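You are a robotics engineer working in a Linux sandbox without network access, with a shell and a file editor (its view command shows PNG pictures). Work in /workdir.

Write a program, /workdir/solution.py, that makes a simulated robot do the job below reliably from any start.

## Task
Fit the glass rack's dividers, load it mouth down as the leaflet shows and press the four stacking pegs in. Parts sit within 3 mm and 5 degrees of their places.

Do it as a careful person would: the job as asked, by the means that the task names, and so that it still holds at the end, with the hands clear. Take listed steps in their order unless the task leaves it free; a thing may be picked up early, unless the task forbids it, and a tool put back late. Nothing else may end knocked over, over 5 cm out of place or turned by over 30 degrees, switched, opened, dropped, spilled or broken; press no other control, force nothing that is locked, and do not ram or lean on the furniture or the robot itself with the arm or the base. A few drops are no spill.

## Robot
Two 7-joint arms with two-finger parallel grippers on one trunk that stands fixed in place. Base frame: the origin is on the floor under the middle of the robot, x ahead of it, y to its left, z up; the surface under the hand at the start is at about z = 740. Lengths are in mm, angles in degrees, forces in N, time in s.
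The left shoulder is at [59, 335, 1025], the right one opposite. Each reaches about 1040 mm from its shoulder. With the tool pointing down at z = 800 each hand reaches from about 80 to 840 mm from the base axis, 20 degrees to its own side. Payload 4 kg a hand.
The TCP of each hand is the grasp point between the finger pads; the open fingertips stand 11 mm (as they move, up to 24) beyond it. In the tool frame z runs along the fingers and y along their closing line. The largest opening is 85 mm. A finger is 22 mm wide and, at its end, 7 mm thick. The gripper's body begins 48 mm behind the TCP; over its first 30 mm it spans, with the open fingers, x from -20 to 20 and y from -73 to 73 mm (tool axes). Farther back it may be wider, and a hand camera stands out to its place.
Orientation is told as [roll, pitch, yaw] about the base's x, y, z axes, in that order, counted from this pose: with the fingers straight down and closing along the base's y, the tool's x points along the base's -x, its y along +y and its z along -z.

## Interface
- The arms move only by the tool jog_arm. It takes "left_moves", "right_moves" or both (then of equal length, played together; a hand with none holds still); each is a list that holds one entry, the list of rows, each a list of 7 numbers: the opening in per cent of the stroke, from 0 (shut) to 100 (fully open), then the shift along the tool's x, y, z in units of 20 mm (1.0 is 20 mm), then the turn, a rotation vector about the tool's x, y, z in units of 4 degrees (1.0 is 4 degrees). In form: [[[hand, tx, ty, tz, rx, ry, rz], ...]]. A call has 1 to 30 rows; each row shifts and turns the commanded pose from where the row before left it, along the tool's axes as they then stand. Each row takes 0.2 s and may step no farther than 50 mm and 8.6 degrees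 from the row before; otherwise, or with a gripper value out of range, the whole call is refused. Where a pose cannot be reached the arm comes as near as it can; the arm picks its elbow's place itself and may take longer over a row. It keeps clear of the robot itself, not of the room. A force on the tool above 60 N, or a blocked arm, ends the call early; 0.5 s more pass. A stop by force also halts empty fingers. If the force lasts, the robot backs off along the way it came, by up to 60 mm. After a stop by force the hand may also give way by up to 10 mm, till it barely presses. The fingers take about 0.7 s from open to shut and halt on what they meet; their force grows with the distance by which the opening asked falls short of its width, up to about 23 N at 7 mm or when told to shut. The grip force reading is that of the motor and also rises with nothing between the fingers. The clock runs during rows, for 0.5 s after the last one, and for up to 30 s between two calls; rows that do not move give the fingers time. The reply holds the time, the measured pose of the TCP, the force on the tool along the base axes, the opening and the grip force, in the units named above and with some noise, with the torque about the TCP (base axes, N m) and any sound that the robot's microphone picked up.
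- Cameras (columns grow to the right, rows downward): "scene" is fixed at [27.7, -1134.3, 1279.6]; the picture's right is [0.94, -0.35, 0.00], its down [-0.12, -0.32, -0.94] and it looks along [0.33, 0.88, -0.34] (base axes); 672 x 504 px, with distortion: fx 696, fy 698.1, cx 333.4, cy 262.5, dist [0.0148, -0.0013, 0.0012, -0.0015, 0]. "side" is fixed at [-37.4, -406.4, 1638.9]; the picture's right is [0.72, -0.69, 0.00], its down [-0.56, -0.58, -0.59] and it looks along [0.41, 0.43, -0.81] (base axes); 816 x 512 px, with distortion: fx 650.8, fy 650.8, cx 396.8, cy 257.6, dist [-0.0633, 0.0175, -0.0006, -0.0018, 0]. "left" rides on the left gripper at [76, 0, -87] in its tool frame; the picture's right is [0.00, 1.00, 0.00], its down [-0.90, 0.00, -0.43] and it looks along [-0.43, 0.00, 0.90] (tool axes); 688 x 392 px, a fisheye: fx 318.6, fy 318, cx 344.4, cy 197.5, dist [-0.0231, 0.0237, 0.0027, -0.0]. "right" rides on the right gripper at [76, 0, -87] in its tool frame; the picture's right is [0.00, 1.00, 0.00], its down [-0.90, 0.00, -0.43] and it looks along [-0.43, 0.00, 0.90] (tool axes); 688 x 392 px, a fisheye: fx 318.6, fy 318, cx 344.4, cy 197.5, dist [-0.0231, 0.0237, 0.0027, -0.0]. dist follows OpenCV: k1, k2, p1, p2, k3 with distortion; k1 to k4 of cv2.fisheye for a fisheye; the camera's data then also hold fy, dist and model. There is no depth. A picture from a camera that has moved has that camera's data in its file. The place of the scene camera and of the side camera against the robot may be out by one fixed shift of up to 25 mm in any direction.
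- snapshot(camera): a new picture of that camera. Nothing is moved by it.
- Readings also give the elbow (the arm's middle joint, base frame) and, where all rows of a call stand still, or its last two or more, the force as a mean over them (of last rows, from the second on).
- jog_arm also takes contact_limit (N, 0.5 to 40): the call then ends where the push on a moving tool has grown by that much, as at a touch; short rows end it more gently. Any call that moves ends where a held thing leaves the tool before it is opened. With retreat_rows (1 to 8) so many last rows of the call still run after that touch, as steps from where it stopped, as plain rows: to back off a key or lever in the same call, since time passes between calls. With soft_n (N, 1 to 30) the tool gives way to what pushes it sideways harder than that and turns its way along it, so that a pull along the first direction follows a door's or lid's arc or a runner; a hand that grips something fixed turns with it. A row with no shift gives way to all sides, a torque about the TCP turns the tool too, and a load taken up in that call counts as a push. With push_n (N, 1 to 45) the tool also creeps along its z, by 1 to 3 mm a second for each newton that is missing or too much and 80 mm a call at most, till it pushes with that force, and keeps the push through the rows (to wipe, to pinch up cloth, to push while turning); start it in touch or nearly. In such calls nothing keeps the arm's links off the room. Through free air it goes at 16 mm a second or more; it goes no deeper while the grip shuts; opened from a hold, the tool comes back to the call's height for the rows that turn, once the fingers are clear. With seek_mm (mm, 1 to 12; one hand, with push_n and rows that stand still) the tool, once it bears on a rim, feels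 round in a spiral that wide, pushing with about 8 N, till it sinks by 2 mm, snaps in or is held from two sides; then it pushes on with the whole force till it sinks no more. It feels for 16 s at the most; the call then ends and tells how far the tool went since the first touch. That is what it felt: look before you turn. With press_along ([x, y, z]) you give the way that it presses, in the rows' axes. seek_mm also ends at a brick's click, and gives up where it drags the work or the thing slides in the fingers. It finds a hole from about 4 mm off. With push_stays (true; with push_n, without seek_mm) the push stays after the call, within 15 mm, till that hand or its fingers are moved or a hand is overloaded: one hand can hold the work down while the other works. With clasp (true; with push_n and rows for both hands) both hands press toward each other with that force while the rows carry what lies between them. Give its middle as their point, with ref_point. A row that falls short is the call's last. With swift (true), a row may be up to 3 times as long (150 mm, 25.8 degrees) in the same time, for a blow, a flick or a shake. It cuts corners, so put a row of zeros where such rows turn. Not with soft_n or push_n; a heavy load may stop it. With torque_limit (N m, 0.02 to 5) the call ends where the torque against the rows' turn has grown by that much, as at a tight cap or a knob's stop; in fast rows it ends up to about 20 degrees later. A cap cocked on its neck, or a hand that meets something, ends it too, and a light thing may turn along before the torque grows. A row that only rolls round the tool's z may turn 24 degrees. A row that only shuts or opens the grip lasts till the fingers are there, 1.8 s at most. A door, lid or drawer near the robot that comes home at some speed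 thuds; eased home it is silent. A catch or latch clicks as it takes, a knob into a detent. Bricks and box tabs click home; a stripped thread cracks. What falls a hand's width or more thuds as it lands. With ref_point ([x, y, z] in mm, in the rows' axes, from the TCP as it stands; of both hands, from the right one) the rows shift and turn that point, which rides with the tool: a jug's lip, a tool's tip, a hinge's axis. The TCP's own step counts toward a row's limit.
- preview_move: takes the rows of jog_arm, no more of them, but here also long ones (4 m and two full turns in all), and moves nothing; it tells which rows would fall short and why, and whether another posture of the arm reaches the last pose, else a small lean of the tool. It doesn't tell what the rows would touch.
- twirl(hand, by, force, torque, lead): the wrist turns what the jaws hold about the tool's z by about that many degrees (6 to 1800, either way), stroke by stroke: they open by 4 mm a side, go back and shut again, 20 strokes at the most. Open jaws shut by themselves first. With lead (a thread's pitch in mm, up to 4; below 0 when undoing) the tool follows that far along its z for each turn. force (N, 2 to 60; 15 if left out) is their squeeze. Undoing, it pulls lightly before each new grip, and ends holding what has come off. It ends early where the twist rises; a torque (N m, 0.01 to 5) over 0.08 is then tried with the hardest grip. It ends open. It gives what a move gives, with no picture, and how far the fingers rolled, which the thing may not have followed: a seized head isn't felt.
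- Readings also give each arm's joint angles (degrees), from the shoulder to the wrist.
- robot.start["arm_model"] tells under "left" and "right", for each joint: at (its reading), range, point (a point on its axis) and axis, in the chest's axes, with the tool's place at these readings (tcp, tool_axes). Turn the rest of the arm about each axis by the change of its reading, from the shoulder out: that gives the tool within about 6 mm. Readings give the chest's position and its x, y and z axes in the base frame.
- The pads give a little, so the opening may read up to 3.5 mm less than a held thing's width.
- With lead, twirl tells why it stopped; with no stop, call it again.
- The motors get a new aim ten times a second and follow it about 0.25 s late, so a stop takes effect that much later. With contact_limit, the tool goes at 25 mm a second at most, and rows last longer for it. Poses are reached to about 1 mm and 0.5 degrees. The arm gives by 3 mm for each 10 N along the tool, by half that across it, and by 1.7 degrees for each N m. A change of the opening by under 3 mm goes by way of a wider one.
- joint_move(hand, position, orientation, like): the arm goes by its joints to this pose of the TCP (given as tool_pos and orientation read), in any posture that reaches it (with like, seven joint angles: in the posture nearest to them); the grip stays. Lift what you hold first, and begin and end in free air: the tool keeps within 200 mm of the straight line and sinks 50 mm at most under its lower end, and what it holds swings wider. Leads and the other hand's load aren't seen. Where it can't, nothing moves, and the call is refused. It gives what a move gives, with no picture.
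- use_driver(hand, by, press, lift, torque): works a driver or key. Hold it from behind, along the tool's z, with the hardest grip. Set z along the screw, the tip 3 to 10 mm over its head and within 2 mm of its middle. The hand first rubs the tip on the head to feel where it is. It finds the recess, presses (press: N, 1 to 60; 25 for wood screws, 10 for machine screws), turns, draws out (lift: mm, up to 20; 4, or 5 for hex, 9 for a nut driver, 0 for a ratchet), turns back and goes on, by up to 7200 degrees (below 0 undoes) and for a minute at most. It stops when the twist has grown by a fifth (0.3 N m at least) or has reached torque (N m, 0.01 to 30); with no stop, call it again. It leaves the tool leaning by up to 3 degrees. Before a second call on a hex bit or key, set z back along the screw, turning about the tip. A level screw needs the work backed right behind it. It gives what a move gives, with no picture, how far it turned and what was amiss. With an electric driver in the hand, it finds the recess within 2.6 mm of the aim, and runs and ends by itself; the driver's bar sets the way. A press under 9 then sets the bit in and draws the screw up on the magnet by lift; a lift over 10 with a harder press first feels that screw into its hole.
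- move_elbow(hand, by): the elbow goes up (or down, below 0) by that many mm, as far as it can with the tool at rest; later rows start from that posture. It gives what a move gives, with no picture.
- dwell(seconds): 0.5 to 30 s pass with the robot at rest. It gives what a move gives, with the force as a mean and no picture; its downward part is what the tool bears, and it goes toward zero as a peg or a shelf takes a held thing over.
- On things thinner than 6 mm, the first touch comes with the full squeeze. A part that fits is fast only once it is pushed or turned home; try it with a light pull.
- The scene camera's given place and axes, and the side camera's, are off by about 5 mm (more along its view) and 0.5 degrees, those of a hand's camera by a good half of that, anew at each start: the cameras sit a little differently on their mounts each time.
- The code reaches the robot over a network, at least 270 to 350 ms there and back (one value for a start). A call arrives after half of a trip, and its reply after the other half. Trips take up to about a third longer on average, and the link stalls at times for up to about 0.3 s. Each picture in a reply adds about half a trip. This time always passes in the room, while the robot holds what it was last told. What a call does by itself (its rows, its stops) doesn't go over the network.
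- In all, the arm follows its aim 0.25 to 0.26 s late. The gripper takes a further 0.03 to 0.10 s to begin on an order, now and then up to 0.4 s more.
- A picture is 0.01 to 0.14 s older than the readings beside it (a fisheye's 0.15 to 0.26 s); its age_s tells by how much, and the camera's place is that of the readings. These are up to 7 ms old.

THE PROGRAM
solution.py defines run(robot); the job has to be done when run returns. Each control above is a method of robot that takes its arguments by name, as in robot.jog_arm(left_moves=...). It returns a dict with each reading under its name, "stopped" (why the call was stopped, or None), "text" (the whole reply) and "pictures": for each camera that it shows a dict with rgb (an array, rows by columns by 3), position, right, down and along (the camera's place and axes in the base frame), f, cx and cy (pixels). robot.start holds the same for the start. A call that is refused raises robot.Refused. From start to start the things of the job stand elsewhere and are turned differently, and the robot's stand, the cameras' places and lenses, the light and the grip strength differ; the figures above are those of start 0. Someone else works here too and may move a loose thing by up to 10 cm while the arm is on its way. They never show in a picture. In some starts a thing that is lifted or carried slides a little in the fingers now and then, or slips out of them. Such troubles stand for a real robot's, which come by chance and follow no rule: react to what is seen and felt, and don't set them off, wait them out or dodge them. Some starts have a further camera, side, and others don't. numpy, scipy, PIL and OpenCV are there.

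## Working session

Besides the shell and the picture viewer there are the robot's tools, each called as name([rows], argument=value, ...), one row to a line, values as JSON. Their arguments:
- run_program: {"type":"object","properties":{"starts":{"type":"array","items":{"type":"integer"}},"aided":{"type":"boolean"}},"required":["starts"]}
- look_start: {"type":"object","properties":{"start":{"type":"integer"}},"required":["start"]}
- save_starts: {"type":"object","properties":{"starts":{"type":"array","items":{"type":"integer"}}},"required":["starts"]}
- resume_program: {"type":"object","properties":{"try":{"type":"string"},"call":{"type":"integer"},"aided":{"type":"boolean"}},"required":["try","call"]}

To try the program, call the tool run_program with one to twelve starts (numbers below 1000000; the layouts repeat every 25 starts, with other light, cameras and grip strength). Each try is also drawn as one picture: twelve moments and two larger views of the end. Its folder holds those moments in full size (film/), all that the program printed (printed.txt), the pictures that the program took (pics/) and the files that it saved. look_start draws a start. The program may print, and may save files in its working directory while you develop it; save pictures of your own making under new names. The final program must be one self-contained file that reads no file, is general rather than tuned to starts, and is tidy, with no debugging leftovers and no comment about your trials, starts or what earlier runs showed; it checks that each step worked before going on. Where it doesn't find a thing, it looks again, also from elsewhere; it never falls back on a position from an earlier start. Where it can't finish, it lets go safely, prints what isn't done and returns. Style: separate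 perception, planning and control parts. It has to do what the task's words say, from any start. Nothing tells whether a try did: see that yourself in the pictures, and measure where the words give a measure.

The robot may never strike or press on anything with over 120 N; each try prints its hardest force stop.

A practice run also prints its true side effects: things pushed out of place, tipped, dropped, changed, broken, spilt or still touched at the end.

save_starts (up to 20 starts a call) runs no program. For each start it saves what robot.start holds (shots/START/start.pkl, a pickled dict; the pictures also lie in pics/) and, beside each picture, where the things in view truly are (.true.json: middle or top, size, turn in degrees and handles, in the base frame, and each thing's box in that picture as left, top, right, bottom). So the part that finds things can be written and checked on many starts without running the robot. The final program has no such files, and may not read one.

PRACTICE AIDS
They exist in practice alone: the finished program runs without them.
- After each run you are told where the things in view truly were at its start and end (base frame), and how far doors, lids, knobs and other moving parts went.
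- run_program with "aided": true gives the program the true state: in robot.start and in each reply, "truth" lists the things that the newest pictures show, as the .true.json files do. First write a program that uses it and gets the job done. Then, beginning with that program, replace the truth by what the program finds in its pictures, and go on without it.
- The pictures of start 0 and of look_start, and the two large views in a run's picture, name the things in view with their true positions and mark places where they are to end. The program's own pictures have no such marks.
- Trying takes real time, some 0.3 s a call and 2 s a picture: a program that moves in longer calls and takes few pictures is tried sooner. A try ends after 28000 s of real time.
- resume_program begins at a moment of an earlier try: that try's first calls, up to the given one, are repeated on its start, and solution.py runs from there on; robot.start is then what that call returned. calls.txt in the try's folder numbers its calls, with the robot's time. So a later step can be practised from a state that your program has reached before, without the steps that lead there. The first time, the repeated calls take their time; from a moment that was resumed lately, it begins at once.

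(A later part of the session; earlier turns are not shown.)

View /tmp/m/345.png

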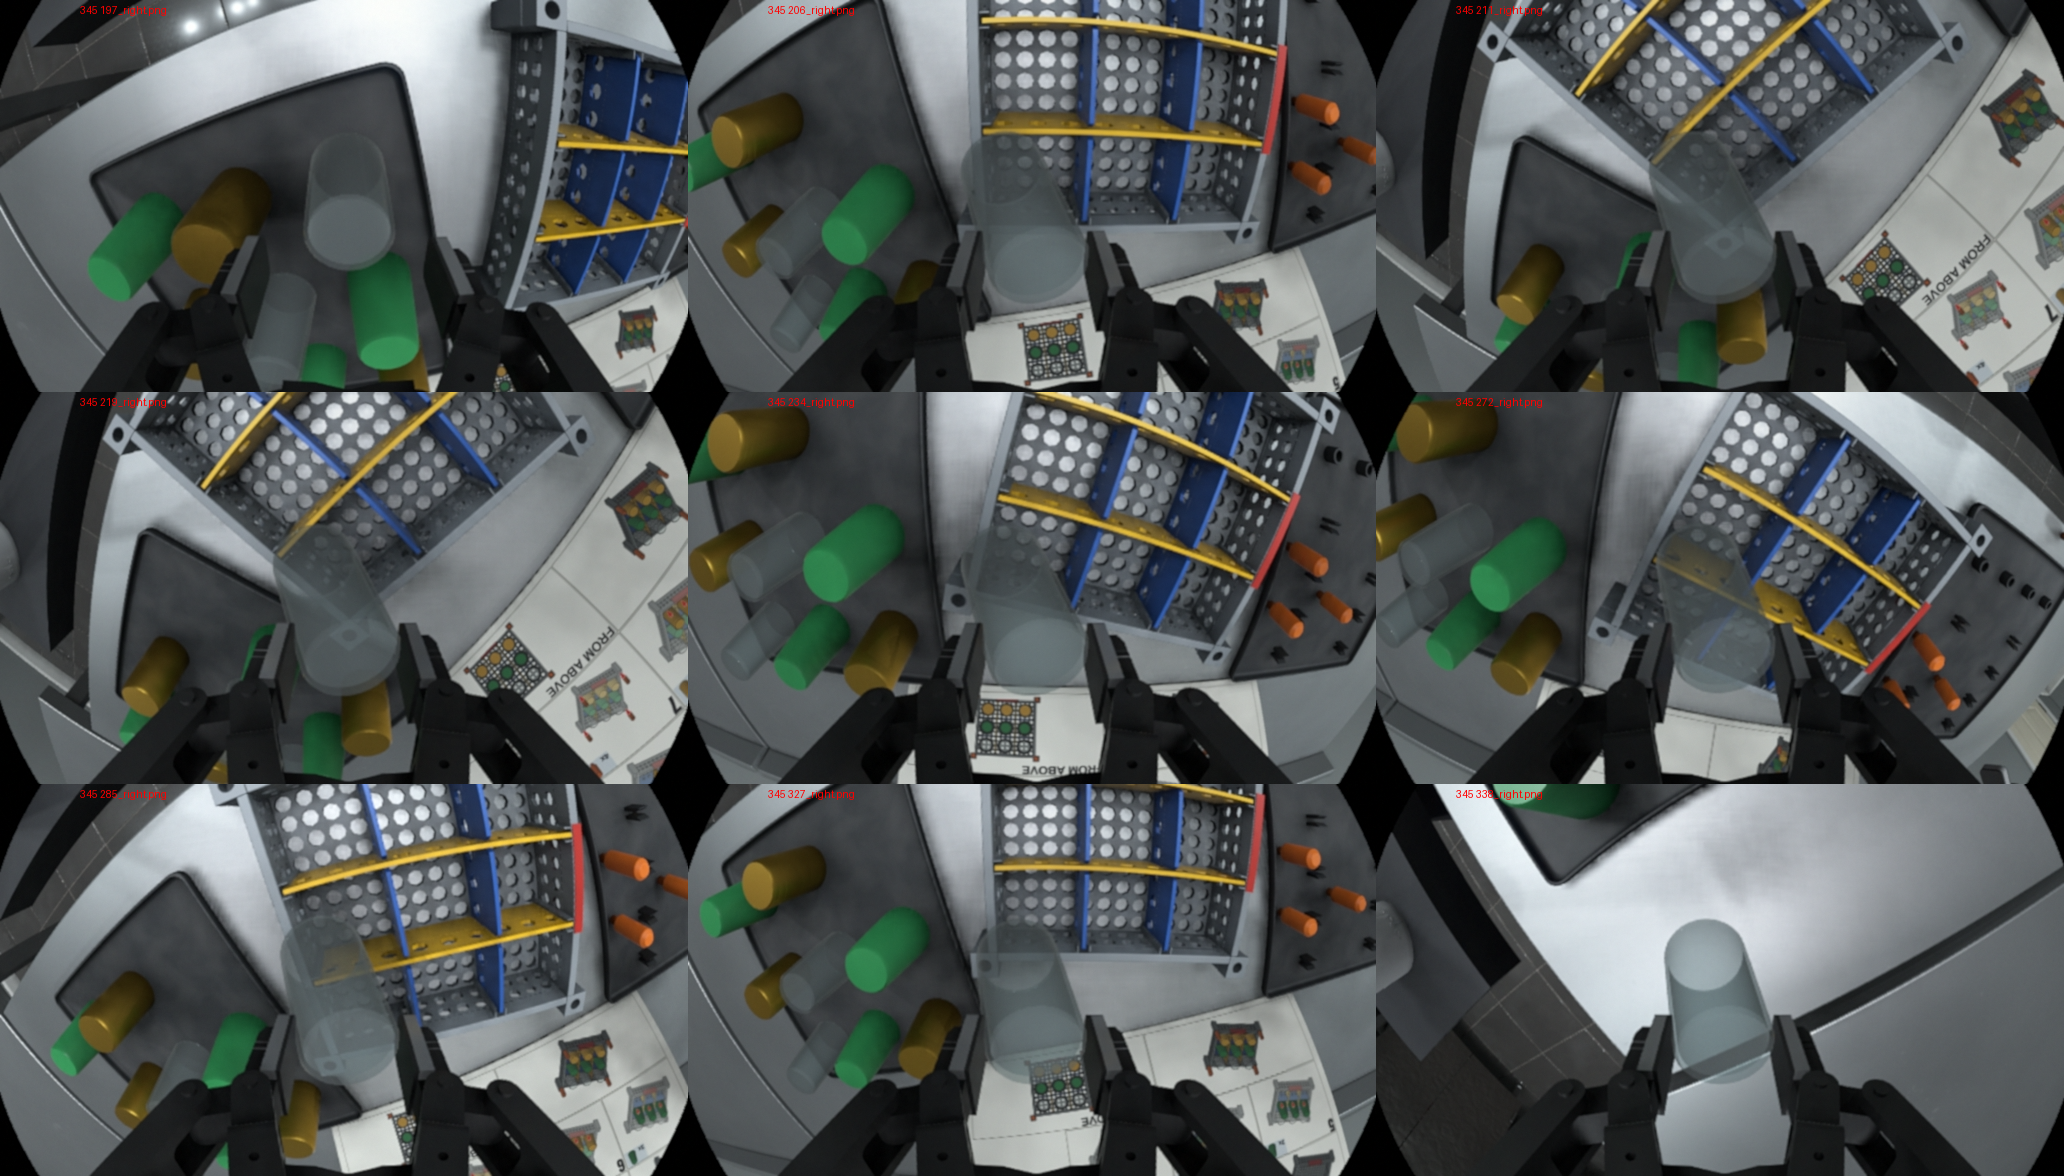

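View /tmp/m/340.png

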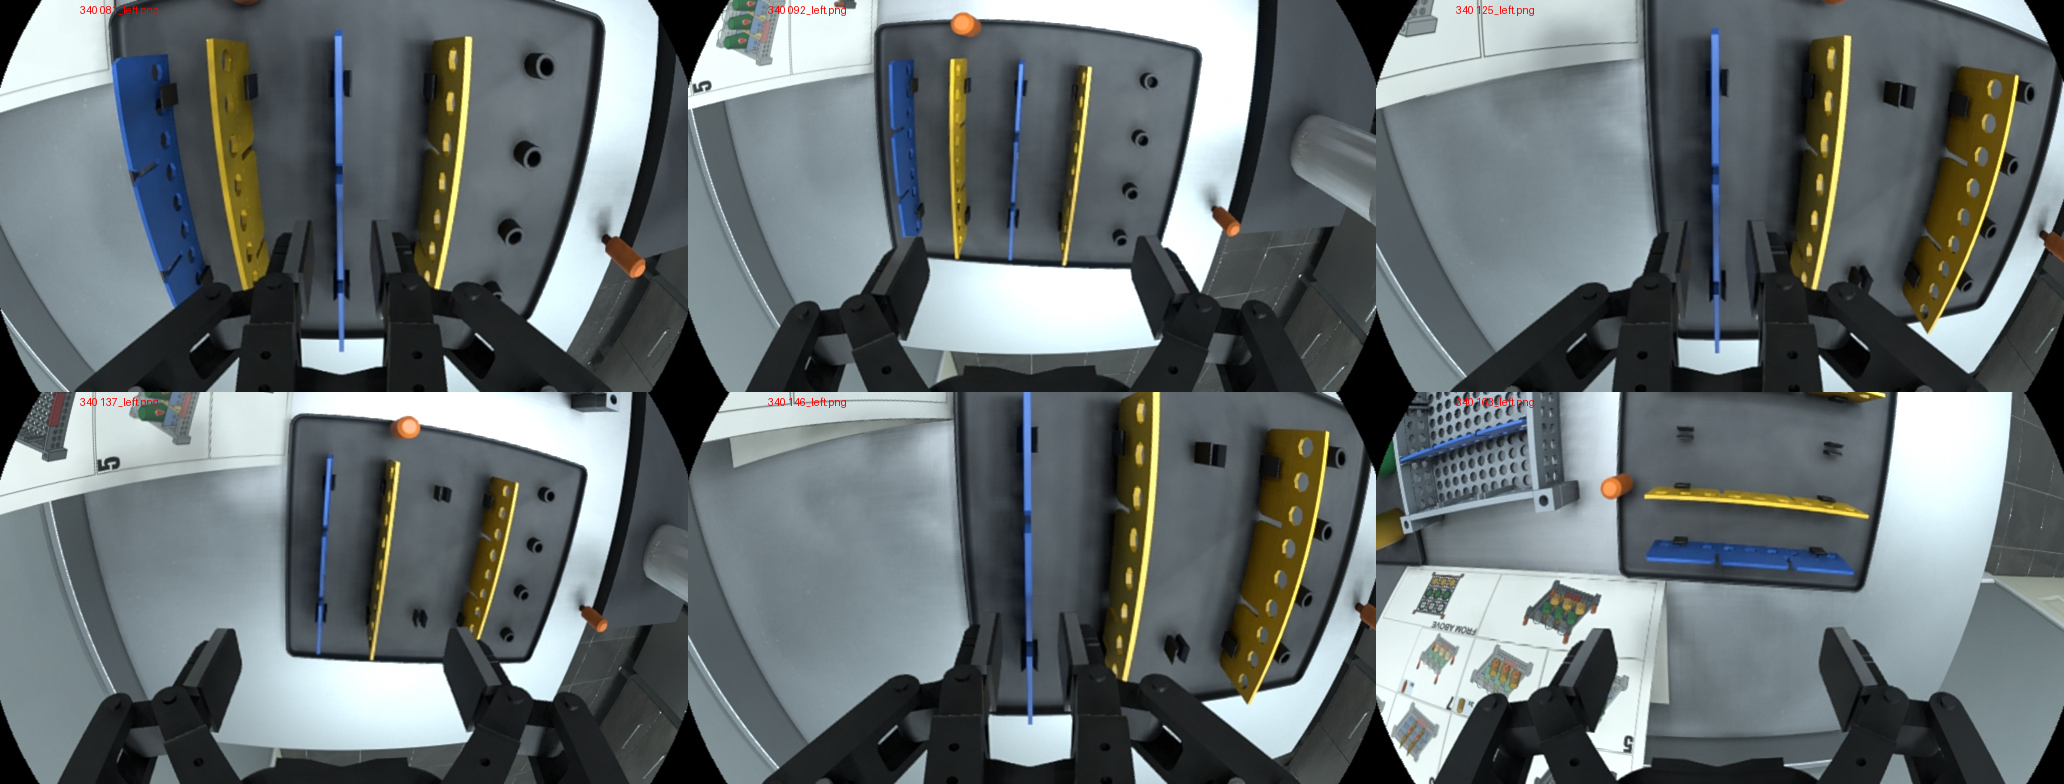

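View /tmp/m/sheet_368.png

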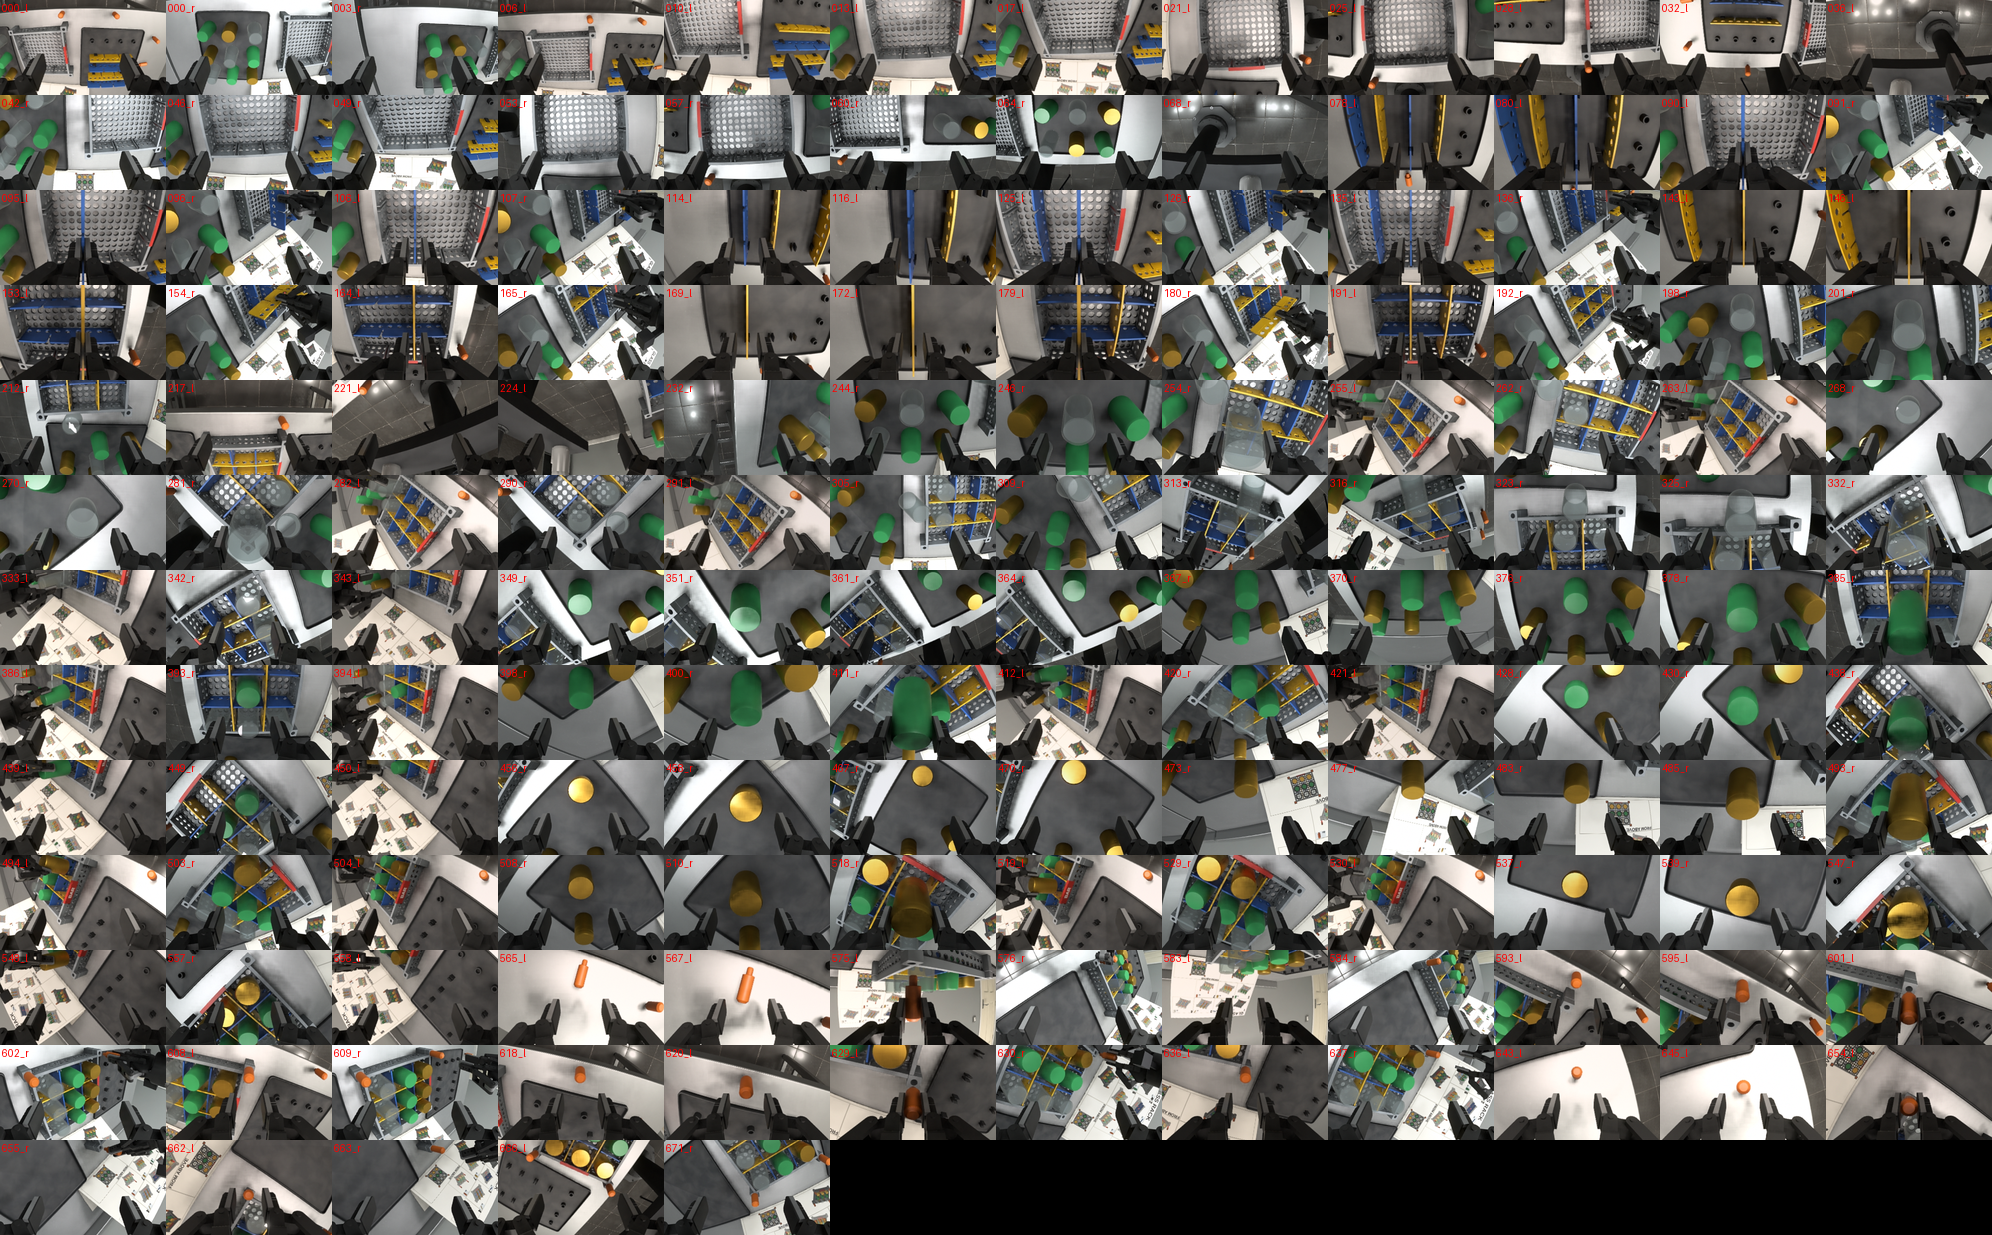

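View /tmp/m/sheet_355.png

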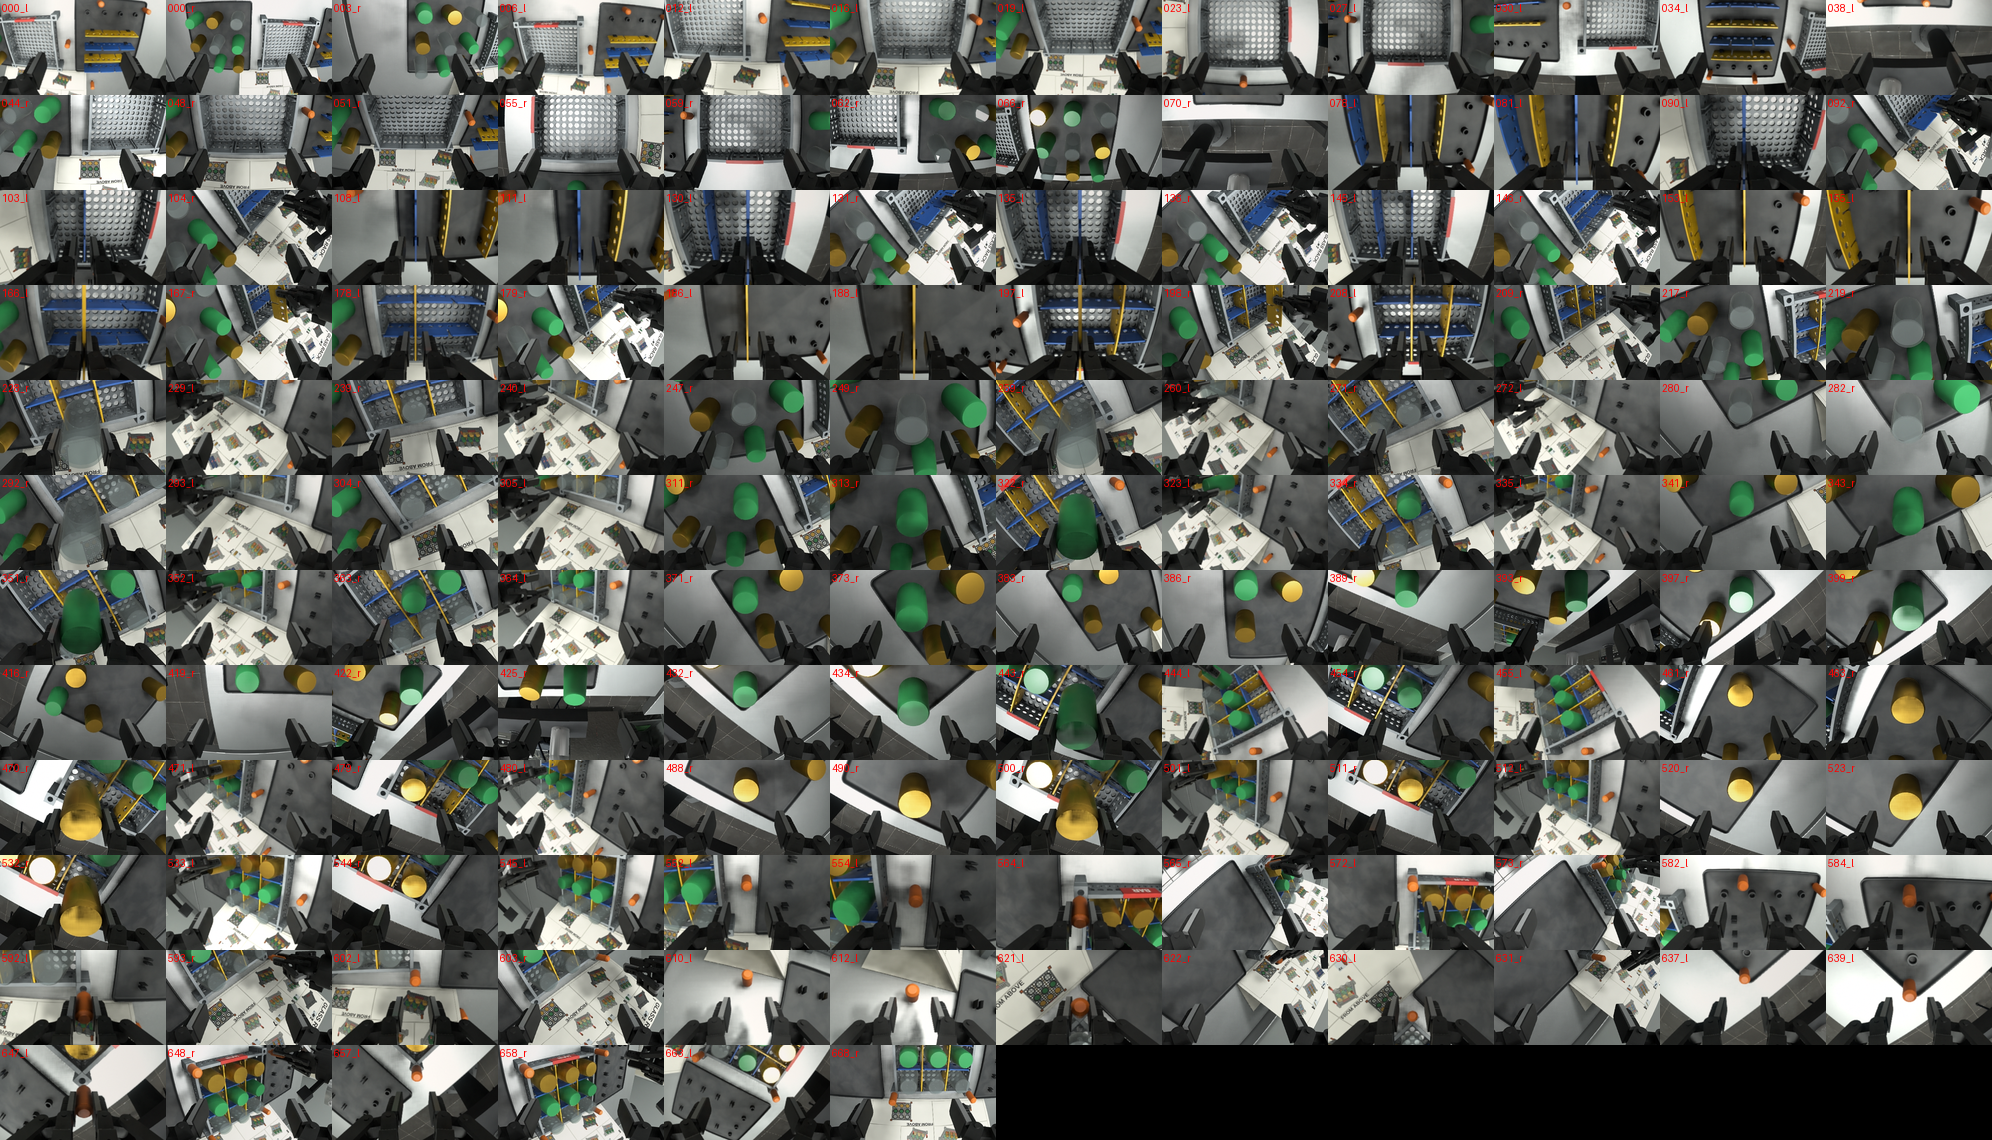

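View /workdir/runs/046_start356/film.png

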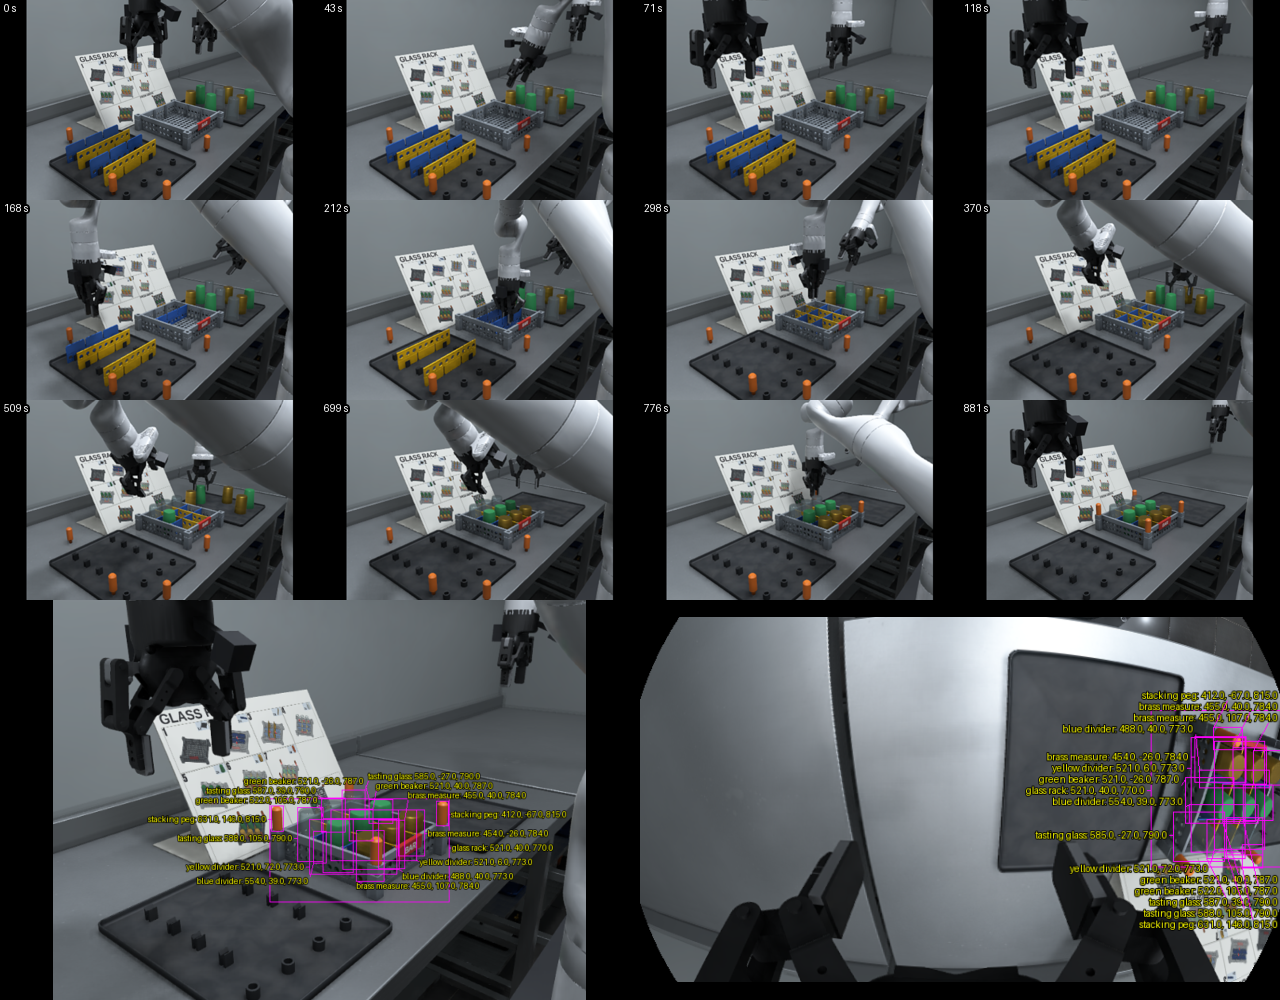

